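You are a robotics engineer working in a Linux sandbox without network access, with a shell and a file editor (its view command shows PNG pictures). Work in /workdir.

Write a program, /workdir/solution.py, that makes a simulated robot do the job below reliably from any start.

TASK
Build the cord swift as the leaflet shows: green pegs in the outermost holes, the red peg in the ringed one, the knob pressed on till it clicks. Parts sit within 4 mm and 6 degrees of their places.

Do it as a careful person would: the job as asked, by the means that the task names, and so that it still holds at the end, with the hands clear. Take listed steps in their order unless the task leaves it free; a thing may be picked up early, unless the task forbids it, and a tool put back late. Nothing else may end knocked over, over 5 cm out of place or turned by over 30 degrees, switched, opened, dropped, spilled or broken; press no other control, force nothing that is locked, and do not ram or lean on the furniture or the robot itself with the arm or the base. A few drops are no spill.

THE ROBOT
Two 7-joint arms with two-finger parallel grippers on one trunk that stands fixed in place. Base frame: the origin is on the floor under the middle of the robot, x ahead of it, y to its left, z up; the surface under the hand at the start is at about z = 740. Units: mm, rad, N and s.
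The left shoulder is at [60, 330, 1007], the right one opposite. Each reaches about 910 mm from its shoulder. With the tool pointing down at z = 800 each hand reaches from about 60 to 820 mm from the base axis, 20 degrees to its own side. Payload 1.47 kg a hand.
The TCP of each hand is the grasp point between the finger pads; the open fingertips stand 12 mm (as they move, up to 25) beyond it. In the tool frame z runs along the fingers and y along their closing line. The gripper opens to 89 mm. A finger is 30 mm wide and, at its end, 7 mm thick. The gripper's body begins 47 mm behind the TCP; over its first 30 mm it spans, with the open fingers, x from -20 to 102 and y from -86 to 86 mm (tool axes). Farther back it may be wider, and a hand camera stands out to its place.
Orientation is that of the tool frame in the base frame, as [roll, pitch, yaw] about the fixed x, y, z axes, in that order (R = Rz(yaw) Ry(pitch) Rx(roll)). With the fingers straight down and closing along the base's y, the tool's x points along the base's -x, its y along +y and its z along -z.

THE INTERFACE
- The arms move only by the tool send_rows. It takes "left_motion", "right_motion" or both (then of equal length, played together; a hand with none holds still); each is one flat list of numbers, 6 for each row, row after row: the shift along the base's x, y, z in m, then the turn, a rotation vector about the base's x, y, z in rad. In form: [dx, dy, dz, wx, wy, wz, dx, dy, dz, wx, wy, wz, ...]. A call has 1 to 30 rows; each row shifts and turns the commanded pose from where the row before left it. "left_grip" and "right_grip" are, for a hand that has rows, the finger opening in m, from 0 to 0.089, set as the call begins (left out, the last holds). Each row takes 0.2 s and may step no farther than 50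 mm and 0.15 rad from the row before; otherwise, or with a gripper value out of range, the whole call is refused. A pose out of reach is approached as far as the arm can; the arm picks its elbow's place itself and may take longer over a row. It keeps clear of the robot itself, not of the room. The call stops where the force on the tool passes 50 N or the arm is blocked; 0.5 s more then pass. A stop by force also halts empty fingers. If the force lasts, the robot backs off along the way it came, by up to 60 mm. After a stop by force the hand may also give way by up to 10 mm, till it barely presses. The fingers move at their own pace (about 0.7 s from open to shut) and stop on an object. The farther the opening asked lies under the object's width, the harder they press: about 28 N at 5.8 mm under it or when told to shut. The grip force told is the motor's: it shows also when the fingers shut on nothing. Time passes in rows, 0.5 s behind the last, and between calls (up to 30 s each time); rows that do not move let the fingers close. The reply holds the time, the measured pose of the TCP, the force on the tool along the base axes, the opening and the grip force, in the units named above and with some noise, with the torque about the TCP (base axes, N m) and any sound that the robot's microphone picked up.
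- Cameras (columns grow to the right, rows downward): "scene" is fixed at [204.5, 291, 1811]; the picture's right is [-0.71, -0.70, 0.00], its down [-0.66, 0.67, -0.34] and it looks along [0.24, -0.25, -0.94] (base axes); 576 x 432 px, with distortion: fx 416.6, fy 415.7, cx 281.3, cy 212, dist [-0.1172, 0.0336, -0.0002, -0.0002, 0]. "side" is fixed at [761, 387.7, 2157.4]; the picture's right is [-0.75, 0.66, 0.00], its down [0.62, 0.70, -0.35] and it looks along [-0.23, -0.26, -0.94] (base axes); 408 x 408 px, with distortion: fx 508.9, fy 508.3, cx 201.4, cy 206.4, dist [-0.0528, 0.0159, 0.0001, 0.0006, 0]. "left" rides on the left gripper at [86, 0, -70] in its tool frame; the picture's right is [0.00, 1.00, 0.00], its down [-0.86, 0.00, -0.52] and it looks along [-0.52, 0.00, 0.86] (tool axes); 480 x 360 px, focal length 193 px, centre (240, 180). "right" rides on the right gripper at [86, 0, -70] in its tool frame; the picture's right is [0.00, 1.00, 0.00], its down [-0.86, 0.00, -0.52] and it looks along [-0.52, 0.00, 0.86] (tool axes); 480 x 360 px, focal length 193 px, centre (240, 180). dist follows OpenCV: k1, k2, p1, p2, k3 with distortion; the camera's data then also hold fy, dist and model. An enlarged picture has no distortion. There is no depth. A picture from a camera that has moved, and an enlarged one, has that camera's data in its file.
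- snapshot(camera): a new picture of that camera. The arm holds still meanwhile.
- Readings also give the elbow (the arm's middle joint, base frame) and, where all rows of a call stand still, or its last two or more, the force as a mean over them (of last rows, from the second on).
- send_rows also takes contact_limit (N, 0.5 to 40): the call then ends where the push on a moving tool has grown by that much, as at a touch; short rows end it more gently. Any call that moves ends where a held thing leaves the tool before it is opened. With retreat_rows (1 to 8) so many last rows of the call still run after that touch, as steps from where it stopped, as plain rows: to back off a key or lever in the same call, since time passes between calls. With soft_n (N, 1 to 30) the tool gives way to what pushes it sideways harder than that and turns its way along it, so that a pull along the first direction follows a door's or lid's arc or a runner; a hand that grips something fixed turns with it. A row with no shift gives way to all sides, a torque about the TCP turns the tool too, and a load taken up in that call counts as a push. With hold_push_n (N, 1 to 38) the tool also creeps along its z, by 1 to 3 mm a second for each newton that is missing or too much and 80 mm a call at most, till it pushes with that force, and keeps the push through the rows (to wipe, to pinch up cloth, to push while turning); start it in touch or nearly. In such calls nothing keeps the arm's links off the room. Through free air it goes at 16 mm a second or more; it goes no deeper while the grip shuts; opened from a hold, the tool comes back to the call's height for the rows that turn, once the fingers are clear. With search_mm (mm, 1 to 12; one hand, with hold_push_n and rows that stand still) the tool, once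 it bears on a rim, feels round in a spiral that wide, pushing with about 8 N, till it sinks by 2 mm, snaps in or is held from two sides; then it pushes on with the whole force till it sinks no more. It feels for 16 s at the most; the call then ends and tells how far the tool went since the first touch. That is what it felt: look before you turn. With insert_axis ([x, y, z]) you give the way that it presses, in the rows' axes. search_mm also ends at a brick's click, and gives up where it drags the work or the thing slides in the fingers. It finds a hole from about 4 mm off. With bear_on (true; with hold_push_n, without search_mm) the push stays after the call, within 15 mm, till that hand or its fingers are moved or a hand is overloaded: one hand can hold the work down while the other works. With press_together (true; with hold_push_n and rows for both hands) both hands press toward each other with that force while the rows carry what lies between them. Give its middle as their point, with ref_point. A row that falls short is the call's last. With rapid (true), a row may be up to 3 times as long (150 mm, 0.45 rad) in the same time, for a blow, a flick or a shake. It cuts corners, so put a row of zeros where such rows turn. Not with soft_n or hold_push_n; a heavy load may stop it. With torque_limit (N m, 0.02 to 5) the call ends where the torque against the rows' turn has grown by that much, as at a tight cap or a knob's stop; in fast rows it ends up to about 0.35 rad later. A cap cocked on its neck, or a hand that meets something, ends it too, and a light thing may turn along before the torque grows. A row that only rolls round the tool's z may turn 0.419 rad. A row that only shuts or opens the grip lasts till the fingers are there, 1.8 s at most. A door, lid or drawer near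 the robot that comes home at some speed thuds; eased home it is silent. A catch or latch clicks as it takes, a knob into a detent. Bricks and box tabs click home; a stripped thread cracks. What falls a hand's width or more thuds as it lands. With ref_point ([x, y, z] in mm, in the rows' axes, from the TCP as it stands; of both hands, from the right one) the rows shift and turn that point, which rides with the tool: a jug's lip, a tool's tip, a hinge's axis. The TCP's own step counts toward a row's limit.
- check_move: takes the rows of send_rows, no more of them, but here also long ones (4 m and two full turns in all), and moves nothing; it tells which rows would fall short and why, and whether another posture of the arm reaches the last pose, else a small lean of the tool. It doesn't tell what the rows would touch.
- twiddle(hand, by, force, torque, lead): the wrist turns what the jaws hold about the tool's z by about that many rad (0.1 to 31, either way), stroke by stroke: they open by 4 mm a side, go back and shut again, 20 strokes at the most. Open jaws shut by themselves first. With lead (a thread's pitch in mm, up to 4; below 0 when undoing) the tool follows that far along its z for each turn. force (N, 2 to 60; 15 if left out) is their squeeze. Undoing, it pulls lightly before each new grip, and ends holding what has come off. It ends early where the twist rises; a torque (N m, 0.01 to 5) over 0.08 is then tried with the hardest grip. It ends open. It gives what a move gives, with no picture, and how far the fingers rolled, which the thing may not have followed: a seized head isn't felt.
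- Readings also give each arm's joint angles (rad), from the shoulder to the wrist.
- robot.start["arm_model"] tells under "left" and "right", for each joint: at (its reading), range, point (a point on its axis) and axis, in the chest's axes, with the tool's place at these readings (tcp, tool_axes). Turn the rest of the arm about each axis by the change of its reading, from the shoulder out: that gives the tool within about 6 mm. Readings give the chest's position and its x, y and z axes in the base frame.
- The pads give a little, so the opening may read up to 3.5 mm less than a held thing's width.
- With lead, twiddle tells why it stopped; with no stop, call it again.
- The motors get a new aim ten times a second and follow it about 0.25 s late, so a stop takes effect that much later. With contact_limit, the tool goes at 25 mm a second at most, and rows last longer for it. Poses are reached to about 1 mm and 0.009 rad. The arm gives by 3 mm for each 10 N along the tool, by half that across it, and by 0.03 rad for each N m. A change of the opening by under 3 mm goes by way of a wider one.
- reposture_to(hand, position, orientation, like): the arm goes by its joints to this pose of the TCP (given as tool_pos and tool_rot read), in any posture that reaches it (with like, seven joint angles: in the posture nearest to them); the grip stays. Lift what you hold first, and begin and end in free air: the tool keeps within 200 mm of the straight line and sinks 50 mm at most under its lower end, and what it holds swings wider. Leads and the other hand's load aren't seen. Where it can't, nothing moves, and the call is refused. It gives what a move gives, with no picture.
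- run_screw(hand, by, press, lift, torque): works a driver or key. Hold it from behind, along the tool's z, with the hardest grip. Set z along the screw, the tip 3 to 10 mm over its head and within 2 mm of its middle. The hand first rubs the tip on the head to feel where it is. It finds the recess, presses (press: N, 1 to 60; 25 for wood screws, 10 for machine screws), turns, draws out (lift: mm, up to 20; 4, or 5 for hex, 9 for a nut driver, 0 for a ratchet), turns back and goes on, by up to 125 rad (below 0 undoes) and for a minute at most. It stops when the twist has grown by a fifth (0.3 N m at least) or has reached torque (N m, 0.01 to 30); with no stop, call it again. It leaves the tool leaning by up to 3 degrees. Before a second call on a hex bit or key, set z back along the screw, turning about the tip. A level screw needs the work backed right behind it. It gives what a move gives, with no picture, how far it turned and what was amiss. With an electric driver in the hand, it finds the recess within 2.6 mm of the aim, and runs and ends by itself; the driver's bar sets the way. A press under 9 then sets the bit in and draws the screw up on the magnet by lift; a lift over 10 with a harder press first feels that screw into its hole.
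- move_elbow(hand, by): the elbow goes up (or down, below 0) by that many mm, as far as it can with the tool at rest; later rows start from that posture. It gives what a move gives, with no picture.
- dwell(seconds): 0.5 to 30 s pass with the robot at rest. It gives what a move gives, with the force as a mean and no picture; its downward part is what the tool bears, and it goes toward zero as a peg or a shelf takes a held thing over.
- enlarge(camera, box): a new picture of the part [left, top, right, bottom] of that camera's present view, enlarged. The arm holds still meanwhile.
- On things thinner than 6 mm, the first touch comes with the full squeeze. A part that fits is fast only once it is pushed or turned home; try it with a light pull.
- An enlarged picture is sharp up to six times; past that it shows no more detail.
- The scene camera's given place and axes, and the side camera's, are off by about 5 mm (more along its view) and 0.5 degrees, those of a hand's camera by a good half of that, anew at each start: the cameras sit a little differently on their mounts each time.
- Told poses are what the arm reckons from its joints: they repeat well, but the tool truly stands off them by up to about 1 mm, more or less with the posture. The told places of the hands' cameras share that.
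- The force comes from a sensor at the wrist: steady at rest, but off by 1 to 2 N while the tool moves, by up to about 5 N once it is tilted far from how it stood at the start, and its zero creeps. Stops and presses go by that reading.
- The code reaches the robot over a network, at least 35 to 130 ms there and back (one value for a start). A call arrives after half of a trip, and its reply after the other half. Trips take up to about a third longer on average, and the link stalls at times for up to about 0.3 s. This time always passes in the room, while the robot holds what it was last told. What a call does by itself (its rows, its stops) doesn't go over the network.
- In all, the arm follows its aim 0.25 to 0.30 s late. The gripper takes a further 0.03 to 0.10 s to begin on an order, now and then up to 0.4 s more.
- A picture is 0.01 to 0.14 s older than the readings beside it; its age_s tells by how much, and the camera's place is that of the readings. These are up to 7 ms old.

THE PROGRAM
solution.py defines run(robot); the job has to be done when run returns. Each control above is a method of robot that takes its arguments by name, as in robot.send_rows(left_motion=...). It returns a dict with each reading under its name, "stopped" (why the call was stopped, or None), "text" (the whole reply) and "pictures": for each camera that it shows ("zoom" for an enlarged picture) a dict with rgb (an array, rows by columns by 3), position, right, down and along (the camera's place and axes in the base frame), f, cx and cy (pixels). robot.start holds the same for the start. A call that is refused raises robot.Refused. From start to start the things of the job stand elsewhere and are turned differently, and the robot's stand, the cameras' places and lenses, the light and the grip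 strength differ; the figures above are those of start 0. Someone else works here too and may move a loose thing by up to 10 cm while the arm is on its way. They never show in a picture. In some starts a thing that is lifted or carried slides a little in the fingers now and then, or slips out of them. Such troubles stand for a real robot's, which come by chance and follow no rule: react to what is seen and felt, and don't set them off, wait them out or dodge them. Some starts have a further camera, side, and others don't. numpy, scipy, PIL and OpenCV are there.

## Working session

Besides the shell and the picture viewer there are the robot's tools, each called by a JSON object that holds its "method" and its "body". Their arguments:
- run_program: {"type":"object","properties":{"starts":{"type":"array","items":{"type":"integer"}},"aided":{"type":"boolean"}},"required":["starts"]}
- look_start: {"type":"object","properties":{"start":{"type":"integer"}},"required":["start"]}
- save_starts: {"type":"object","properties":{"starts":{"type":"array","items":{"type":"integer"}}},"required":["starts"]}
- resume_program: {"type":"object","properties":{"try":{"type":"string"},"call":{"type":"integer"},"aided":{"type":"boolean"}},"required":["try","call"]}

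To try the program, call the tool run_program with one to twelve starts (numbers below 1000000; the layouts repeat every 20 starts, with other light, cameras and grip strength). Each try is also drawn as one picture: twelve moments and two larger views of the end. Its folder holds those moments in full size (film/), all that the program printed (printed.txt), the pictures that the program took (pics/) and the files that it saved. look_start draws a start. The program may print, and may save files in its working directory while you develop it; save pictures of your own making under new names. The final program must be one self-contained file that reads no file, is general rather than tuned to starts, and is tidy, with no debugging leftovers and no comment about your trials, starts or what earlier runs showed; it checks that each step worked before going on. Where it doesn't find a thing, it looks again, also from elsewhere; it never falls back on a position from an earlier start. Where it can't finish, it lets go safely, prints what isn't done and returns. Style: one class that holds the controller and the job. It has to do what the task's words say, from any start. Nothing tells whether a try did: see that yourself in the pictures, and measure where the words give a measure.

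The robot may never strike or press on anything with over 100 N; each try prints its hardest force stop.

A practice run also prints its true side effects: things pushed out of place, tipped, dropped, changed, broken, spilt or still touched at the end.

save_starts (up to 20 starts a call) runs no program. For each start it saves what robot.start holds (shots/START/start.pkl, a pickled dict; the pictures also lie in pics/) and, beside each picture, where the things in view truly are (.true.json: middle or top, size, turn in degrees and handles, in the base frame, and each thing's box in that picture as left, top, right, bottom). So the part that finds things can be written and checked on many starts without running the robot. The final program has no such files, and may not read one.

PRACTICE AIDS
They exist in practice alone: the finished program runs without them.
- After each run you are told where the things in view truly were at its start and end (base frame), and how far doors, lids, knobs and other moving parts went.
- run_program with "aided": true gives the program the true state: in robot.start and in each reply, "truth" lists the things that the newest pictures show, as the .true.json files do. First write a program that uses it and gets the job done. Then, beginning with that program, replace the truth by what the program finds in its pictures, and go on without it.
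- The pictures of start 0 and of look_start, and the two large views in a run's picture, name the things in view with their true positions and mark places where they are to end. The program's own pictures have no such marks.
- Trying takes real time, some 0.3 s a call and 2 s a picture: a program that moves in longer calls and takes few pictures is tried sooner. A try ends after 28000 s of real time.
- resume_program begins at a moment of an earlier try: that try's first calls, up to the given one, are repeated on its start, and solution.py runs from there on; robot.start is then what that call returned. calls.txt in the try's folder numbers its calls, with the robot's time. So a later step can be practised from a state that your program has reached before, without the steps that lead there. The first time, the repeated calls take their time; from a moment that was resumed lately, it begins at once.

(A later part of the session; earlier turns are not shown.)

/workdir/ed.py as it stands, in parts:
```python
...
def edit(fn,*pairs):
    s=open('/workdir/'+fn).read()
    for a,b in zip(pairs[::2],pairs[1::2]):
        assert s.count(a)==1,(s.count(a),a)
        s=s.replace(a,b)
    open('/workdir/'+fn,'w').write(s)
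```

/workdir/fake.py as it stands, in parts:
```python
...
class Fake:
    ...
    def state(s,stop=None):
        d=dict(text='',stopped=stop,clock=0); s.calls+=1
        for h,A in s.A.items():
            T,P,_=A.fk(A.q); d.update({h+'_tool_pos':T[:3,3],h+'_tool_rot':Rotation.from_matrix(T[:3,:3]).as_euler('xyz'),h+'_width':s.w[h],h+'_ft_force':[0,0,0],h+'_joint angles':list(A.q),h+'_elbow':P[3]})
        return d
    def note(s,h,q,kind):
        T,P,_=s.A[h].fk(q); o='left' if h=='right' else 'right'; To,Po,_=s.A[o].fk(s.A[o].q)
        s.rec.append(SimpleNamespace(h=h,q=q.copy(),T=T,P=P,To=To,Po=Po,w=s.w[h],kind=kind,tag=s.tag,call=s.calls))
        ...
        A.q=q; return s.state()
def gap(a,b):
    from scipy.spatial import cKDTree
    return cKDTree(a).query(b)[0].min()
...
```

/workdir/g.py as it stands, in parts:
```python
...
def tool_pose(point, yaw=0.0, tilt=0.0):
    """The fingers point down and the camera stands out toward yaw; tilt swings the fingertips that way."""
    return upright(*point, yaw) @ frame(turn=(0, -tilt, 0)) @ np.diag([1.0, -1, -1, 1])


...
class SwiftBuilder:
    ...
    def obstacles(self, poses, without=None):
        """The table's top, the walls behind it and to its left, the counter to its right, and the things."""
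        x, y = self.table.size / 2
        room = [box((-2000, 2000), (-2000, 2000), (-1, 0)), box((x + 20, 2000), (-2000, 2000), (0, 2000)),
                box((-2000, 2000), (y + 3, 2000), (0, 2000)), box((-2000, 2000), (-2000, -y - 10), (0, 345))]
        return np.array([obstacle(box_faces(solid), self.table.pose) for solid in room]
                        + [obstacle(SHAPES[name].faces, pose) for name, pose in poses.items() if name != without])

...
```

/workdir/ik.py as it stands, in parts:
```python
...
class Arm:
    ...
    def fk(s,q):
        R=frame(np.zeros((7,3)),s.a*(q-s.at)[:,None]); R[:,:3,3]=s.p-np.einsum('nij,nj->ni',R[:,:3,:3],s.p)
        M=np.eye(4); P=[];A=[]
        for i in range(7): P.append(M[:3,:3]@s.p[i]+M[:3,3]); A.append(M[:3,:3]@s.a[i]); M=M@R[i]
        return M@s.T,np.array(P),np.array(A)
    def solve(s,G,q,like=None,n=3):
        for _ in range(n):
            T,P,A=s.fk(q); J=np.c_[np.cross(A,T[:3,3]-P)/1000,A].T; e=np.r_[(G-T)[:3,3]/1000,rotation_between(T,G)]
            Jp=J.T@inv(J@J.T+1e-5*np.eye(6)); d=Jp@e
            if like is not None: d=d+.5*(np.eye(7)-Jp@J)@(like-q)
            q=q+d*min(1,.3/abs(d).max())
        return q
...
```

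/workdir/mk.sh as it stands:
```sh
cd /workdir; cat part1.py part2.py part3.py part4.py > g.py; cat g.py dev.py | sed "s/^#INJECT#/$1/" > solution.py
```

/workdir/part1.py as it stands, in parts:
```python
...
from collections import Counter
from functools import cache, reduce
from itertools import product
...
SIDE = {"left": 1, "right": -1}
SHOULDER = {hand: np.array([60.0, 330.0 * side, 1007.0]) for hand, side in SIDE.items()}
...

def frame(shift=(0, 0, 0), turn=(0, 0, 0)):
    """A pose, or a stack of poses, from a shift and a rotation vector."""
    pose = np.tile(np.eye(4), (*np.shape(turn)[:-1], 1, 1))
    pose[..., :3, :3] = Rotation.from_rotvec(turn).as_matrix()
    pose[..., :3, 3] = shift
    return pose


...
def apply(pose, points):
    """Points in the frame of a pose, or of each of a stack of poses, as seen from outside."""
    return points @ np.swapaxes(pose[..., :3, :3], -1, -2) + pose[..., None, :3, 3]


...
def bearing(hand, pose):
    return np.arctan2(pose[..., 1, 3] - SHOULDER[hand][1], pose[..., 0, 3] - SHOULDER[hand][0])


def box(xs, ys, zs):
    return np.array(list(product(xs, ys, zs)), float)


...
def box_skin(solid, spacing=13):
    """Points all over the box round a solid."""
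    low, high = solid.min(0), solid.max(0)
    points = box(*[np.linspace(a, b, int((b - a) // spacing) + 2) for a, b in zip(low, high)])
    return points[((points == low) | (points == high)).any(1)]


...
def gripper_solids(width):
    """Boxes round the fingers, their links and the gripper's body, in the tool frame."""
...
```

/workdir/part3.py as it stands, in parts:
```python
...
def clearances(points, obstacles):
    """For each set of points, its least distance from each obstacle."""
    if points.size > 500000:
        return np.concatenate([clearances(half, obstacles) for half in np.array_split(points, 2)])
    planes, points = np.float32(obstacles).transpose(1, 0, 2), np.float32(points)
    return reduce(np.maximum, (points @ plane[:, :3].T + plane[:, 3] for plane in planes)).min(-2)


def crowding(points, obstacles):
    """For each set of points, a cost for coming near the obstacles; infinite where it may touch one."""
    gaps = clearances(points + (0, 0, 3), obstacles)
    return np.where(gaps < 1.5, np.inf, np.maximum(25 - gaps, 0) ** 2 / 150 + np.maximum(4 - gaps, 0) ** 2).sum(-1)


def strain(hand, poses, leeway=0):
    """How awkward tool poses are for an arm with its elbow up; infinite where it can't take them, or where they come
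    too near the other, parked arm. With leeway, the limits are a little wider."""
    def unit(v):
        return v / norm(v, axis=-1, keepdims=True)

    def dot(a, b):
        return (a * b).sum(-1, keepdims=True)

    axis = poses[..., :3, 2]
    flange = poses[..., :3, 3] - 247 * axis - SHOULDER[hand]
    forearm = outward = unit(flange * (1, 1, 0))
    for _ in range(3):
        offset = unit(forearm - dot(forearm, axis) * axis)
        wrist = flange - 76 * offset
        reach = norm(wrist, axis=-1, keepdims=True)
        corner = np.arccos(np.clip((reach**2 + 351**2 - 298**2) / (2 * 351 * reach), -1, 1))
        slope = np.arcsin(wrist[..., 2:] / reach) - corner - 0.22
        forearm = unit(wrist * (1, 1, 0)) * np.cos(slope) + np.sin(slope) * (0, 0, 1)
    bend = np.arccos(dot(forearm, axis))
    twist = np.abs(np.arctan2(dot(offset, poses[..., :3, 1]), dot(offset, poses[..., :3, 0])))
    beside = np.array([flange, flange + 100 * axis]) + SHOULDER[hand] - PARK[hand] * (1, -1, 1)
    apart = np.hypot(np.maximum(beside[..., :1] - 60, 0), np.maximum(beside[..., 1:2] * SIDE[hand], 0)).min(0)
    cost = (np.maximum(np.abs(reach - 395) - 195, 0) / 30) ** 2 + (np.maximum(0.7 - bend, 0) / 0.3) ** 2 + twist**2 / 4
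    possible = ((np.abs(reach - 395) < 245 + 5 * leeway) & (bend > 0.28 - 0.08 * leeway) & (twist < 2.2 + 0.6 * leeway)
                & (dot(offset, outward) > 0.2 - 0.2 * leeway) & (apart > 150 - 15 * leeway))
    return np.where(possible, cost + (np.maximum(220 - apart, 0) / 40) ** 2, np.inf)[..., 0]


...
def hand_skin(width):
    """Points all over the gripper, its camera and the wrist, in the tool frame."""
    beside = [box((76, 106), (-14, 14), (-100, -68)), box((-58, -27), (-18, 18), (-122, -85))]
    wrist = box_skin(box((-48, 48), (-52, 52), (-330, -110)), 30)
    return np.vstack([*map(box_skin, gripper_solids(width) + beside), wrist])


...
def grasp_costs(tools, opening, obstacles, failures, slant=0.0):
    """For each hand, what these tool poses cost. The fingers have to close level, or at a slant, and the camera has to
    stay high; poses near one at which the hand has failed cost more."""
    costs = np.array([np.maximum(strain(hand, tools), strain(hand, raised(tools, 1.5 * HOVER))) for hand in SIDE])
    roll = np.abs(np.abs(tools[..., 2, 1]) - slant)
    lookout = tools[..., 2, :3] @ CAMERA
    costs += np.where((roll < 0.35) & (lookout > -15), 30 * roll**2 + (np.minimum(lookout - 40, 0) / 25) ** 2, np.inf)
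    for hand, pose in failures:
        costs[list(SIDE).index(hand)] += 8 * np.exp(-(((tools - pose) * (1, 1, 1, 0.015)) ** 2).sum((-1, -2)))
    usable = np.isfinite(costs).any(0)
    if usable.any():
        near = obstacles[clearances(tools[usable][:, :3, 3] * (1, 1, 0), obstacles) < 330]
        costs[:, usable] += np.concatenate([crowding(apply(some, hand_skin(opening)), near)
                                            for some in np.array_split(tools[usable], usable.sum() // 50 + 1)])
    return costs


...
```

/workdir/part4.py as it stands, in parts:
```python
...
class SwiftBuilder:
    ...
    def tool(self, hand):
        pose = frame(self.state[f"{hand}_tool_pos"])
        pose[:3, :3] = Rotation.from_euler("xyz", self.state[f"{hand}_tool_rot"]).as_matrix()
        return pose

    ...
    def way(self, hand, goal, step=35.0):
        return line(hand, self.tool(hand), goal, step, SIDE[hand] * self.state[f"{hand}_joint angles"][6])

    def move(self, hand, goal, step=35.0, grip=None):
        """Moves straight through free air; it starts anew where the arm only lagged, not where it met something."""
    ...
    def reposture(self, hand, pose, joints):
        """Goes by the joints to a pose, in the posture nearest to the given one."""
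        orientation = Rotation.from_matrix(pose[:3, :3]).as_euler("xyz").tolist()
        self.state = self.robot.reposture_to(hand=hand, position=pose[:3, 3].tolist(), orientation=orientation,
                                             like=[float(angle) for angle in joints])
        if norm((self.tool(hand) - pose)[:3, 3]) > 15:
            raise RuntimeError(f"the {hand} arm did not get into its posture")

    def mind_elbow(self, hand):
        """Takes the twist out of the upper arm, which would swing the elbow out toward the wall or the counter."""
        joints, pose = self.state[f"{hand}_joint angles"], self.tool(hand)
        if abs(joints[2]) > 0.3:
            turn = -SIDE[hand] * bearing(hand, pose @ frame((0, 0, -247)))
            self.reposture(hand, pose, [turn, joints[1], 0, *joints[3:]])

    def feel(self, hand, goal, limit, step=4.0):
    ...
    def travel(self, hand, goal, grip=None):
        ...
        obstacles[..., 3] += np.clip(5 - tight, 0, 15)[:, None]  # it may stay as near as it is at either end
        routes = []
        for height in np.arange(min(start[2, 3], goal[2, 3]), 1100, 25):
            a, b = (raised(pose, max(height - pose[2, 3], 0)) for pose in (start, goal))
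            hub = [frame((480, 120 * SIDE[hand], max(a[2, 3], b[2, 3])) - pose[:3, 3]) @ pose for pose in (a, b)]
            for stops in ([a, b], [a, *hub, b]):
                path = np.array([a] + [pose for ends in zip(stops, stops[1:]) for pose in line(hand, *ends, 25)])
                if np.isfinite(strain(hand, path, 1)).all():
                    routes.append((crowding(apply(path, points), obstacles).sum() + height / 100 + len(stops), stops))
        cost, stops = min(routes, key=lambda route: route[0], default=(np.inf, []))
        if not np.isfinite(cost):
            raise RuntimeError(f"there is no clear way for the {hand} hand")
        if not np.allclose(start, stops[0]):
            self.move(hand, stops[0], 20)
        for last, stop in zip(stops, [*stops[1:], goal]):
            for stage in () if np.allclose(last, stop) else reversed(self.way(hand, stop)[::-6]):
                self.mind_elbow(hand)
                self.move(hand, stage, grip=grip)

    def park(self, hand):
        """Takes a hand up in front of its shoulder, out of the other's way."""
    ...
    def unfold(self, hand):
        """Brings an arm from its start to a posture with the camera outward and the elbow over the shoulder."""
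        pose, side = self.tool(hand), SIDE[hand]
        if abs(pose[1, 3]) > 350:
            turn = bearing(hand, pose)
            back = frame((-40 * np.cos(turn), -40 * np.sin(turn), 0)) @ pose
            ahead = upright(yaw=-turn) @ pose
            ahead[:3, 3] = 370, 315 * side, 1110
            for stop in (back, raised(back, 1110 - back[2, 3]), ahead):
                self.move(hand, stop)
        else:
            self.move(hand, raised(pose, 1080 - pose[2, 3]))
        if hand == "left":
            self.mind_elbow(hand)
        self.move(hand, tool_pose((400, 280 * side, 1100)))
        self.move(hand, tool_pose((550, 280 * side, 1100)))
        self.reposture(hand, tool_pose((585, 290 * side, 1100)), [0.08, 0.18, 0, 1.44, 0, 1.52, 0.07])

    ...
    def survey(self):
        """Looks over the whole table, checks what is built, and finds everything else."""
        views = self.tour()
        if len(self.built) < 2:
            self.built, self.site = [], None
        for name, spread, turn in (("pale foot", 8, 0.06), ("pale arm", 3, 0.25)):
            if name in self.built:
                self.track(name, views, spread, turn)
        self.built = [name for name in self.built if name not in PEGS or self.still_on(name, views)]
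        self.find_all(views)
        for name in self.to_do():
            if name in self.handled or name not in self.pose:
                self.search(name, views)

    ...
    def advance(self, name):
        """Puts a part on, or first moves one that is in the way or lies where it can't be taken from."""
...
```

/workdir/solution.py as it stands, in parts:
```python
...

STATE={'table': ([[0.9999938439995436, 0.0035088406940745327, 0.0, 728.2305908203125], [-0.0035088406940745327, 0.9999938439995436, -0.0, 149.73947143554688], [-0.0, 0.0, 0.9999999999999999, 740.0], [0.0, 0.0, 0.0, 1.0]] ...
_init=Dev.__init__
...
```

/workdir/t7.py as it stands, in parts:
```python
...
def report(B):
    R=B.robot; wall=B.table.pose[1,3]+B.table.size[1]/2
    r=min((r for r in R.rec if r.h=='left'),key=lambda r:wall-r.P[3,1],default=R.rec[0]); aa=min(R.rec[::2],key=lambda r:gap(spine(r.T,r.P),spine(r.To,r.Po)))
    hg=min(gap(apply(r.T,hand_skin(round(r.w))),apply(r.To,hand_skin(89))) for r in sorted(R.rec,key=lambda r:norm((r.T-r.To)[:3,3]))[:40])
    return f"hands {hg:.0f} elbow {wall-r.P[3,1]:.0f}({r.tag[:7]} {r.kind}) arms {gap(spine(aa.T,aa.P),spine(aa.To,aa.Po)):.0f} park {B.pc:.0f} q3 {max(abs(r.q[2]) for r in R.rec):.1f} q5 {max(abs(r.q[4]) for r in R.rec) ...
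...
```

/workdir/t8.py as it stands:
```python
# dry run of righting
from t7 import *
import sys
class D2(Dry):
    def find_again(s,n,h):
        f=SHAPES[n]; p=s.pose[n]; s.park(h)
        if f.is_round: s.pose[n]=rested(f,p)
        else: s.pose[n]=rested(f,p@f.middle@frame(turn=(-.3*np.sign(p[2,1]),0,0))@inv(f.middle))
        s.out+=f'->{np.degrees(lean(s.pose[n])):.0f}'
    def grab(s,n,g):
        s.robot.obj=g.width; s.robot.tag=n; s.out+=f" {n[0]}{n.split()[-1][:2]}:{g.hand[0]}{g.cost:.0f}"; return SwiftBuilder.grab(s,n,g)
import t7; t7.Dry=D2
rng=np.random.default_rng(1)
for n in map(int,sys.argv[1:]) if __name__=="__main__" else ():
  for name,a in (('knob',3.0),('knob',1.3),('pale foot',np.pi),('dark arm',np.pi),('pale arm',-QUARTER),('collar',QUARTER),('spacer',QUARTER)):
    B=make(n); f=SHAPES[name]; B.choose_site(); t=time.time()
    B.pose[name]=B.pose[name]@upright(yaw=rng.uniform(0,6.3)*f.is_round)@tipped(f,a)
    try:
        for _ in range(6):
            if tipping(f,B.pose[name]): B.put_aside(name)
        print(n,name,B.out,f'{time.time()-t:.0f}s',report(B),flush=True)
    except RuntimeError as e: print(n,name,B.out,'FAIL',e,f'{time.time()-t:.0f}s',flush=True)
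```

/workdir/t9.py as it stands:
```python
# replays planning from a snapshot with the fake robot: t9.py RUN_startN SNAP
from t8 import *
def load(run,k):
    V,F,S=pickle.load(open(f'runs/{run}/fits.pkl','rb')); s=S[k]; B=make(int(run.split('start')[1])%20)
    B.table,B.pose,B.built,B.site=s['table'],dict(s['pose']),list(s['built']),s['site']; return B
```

View /workdir/runs/030_start418/film.png

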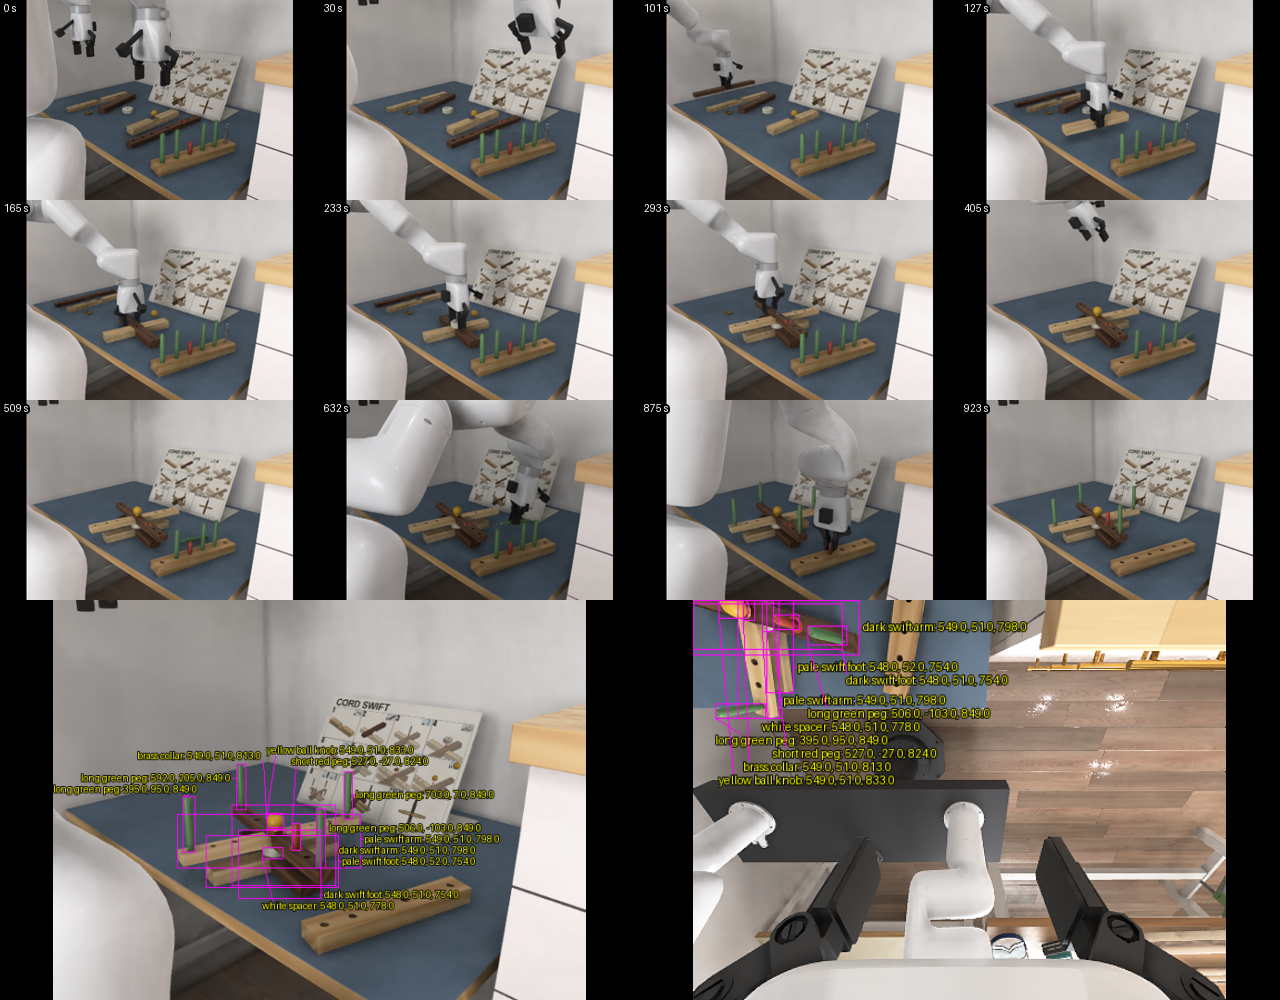

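```bash
cd /workdir && grep -c "^ME" runs/030_start418/log.txt; grep "^ME" runs/030_start418/log.txt | sed 's/  */ /g; s/\[ /[/g' | awk '{print $1,$2,$3,$4,$5,"q3",$8,"->",$19,$(NF-4),$(NF-3),$(NF-2),$(NF-1),$NF}' | head -8; python3 - <<'EOF'
from ed import edit
edit('part3.py','''def crowding(points, obstacles):
    """For each set of points, a cost for coming near the obstacles; infinite where it may touch one."""
    gaps = clearances(points + (0, 0, 3), obstacles)
''','''def crowding(points, obstacles, radius=0):
    """For each set of points or balls, a cost for coming near the obstacles; infinite where it may touch one."""
    gaps = clearances(points + (0, 0, 3), obstacles) - radius
''',
'''def strain(hand, poses, leeway=0):
    """How awkward tool poses are for an arm with its elbow up; infinite where it can't take them, or where they come
    too near the other, parked arm. With leeway, the limits are a little wider."""
    def unit(v):
        return v / norm(v, axis=-1, keepdims=True)

    def dot(a, b):
        return (a * b).sum(-1, keepdims=True)

    axis = poses[..., :3, 2]
    flange = poses[..., :3, 3] - 247 * axis - SHOULDER[hand]
    forearm = outward = unit(flange * (1, 1, 0))
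''','''def posture(hand, poses):
    """How an arm with its elbow up takes tool poses: the flange and the wrist as seen from the shoulder, the way that
    the forearm points, and the way from the wrist to the flange."""
    axis = poses[..., :3, 2]
    flange = poses[..., :3, 3] - 247 * axis - SHOULDER[hand]
    forearm = unit(flange * (1, 1, 0))
''',
'''    bend = np.arccos(dot(forearm, axis))
''','''    return flange, wrist, forearm, offset


def arm_crowding(hand, poses, obstacles):
    """The crowding of the wrist, its housing and the forearm, which are taken as rows of balls."""
    flange, wrist, forearm, offset = (way[..., None, :] for way in posture(hand, poses))
    axis = poses[..., None, :3, 2]
    along, across = np.split(box((0, -50, -100, -150), (-40, 0, 40), (0,))[:, :2], 2, axis=1)
    balls = [wrist + along * forearm + across * np.cross(offset, axis), flange + np.c_[-30:91:30] * axis]
    return crowding(np.concatenate(balls, -2) + SHOULDER[hand], obstacles, 52)


def strain(hand, poses, leeway=0):
    """How awkward tool poses are for an arm; infinite where it can't take them, or where they come too near the
    other, parked arm. With leeway, the limits are a little wider."""
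    flange, wrist, forearm, offset = posture(hand, poses)
    axis, outward, reach = poses[..., :3, 2], unit(flange * (1, 1, 0)), norm(wrist, axis=-1, keepdims=True)
    bend = np.arccos(dot(forearm, axis))
''',
'''    """Points all over the gripper, its camera and the wrist, in the tool frame."""
    beside = [box((76, 106), (-14, 14), (-100, -68)), box((-58, -27), (-18, 18), (-122, -85))]
    wrist = box_skin(box((-48, 48), (-52, 52), (-330, -110)), 30)
    return np.vstack([*map(box_skin, gripper_solids(width) + beside), wrist])
''','''    """Points all over the gripper and its camera, in the tool frame."""
    behind = [box((76, 106), (-14, 14), (-100, -68)), box((-58, -27), (-18, 18), (-122, -85)),
              box((-42, 42), (-52, 52), (-135, -110))]
    return np.vstack([box_skin(solid) for solid in gripper_solids(width) + behind])
''',
'''                                            for some in np.array_split(tools[usable], usable.sum() // 50 + 1)])
''','''                                            for some in np.array_split(tools[usable], usable.sum() // 50 + 1)])
        costs[:, usable] += [arm_crowding(hand, tools[usable], obstacles) for hand in SIDE]
''')
edit('part1.py','''def frame(shift''','''def unit(vectors):
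    return vectors / norm(vectors, axis=-1, keepdims=True)


def dot(a, b):
    return (a * b).sum(-1, keepdims=True)


def frame(shift''')
edit('part4.py','''                    routes.append((crowding(apply(path, points), obstacles).sum() + height / 100 + len(stops), stops))
''','''                    costs = crowding(apply(path, points), obstacles) + arm_crowding(hand, path, obstacles)
                    routes.append((costs.sum() + height / 100 + len(stops), stops))
''',
'''        """Takes the twist out of the upper arm, which would swing the elbow out toward the wall or the counter."""
        joints, pose = self.state[f"{hand}_joint angles"], self.tool(hand)
        if abs(joints[2]) > 0.3:
            turn = -SIDE[hand] * bearing(hand, pose @ frame((0, 0, -247)))
            self.reposture(hand, pose, [turn, joints[1], 0, *joints[3:]])
''','''        """Raises an elbow that has swung out to the side, where the wall and the counter are."""
        if abs(self.state[f"{hand}_joint angles"][2]) > 0.3:
            with suppress(self.robot.Refused):
                self.state = self.robot.move_elbow(hand=hand, by=150)
''',
'''        if hand == "left":
            self.mind_elbow(hand)
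''','''        joints, pose = self.state[f"{hand}_joint angles"], self.tool(hand)
        if hand == "left" and abs(joints[2]) > 0.3:
            self.reposture(hand, pose, [-bearing(hand, pose), joints[1], 0, *joints[3:]])
''',
'''                self.mind_elbow(hand)
                self.move(hand, stage, grip=grip)
''','''                self.move(hand, stage, grip=grip)
                self.mind_elbow(hand)
''')
edit('part1.py','''from functools''','''from contextlib import suppress
from functools''')
edit('fake.py','''def gap(a,b):''','''    def move_elbow(s,hand,by):
        A=s.A[hand]; T=A.fk(A.q)[0]; s.rps+=1
        for _ in range(40):
            T_,P,Ax=A.fk(A.q); J=np.c_[np.cross(Ax,T_[:3,3]-P)/1000,Ax].T; n=np.linalg.svd(J)[2][-1]
            qs=[A.solve(T,A.q+d*n) for d in (-.05,0,.05)]; k=int(np.argmax([A.fk(q)[1][3,2]+.01*(i==1) for i,q in enumerate(qs)]))
            if k==1: break
            A.q=qs[k]; s.note(hand,A.q,'me')
        return s.state()
def gap(a,b):''')
EOF
sh mk.sh; python3 - <<'EOF'
from t9 import *
print(np.c_[-30:91:30].shape)
for run,k,n in (('029_start418',4,'green peg 1'),('029_start414',2,'knob'),('029_start410',4,'pale arm')):
    B=load(run,k); t=time.time()
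    if n not in B.pose: B=load(run,k+1)
    try:
        for _ in range(5):
            if n not in B.built: B.advance(n)
    except RuntimeError as e: print(e)
    print(B.out,round(time.time()-t),n in B.built,report(B))
EOF
```

```text
11
ME r [687. -47. 890.] q3 1.02 -> 0.15 [-0.2 -0.5 0. ] None
ME r [704. -14. 937.] q3 0.31 -> 0.31 1.0 [0.1 0.1 -0.1] None
ME r [662. -106. 863.] q3 -0.65 -> -0.16 1.3 [-0.2 0.2 -0.3] None
ME r [684. 20. 962.] q3 -0.54 -> -0.36 1.0 [0.2 0. 0.2] None
ME r [669. 3. 963.] q3 -0.34 -> -0.34 1.0 [-0.2 0.4 -0.3] None
ME r [479. -195. 963.] q3 -0.34 -> -0.34 [0.4 -0.1 0. ] None
ME r [479. -194. 938.] q3 -0.31 -> -0.31 1.0 [0.2 0.1 0.2] None
ME r [570. -222. 938.] q3 -0.41 -> -0.41 0.9 [0.3 0.1 0.2] None
(5, 1)
 g1:r3 0 True hands 344 elbow 1011(green p row) arms 433 park 36 q3 0.5 q5 0.4 q7 1.1 rp 1 short []
 MOVE kkn:r10->115 MOVE kkn:r33->0 kkn:l6 57 True hands 150 elbow 293(knob row) arms 262 park 68 q3 0.6 q5 1.3 q7 1.8 rp 4 short []
 par:l7 1 True hands 298 elbow 240(pale ar row) arms 399 park 68 q3 0.6 q5 0.1 q7 1.6 rp 2 short []
```

```bash
cd /workdir && (python3 t7.py 0 1 2 3 4 5 6 7 8 9 > /tmp/a.txt 2>&1 &) ; timeout 570 python3 t7.py 10 11 12 13 14 15 16 17 18 19 2>&1 | cut -c1-150; sleep 5; cut -c1-150 /tmp/a.txt
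```

```text
10 hands 120 elbow 268(pale ar row) arms 214 park 60 q3 0.4 q5 0.6 q7 1.6 rp 13 short [] 
11 hands 199 elbow 235(pale ar row) arms 303 park 51 q3 0.4 q5 0.6 q7 1.5 rp 14 short [] 
12 hands 106 elbow 275(pale ar row) arms 209 park 64 q3 0.5 q5 0.6 q7 1.7 rp 16 short [] 
13 hands 98 elbow 265(pale ar row) arms 217 park 64 q3 0.4 q5 0.6 q7 1.4 rp 11 short [] 
14 hands 91 elbow 280(pale ar row) arms 200 park 68 q3 0.4 q5 0.6 q7 1.4 rp 24 short [] 
15 hands 134 elbow 210(dark fo row) arms 221 park 73 q3 0.5 q5 0.7 q7 1.8 rp 22 short [] 
16 hands 172 elbow 143(spacer row) arms 264 park 66 q3 0.4 q5 0.6 q7 1.2 rp 9 short [] 
17 hands 159 elbow 242(pale ar row) arms 239 park 80 q3 0.4 q5 0.9 q7 2.1 rp 12 short [] 
18 hands 153 elbow 250(dark ar row) arms 253 park 36 q3 0.5 q5 0.6 q7 1.5 rp 14 short [] 
19 hands 156 elbow 229(pale ar row) arms 251 park 59 q3 0.5 q5 0.6 q7 1.4 rp 17 short [] 
0 hands 132 elbow 238(dark fo row) arms 211 park 79 q3 0.5 q5 0.6 q7 1.5 rp 16 short [] 
1 hands 202 elbow 241(dark ar rp) arms 273 park 71 q3 0.4 q5 0.6 q7 1.8 rp 10 short [] 
2 hands 149 elbow 236(dark fo row) arms 240 park 47 q3 0.5 q5 0.6 q7 1.8 rp 16 short [] 
3 hands 124 elbow 211(pale ar row) arms 233 park 67 q3 0.4 q5 0.6 q7 2.0 rp 14 short [] 
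4 hands 123 elbow 209(dark ar row) arms 220 park 71 q3 0.5 q5 0.6 q7 1.4 rp 9 short [] 
5 hands 171 elbow 142(pale ar row) arms 259 park 70 q3 0.4 q5 0.6 q7 1.3 rp 15 short [] 
6 hands 130 elbow 234(dark fo row) arms 230 park 46 q3 0.4 q5 0.6 q7 1.6 rp 17 short [] 
7 hands 183 elbow 144(axle rp) arms 279 park 64 q3 0.4 q5 0.6 q7 1.4 rp 13 short [] 
8 hands 175 elbow 228(pale ar row) arms 275 park 75 q3 0.4 q5 0.6 q7 2.0 rp 14 short [] 
9 hands 165 elbow 188(pale ar row) arms 252 park 66 q3 0.4 q5 0.6 q7 1.0 rp 17 short [] 
```

```bash
cd /workdir && python3 - <<'EOF'
from t9 import *
B=load('029_start418',5); O=B.obstacles(B.pose,'green peg 1')
for z in (900,880,860): print(z,arm_crowding('right',tool_pose((703,-12.6,z),1.57,1.32)[None],O))
for _ in range(4):
    if 'green peg 1' not in B.built: B.advance('green peg 1')
print(B.out,report(B))
EOF
mkdir -p old/v6 && cp part?.py old/v6/ && sh mk.sh
```

```text
900 [0.]
880 [0.21]
860 [1.55]
 g1:r9 hands 454 elbow 1010(green p row) arms 521 park 36 q3 1.0 q5 1.4 q7 2.2 rp 2 short []
```

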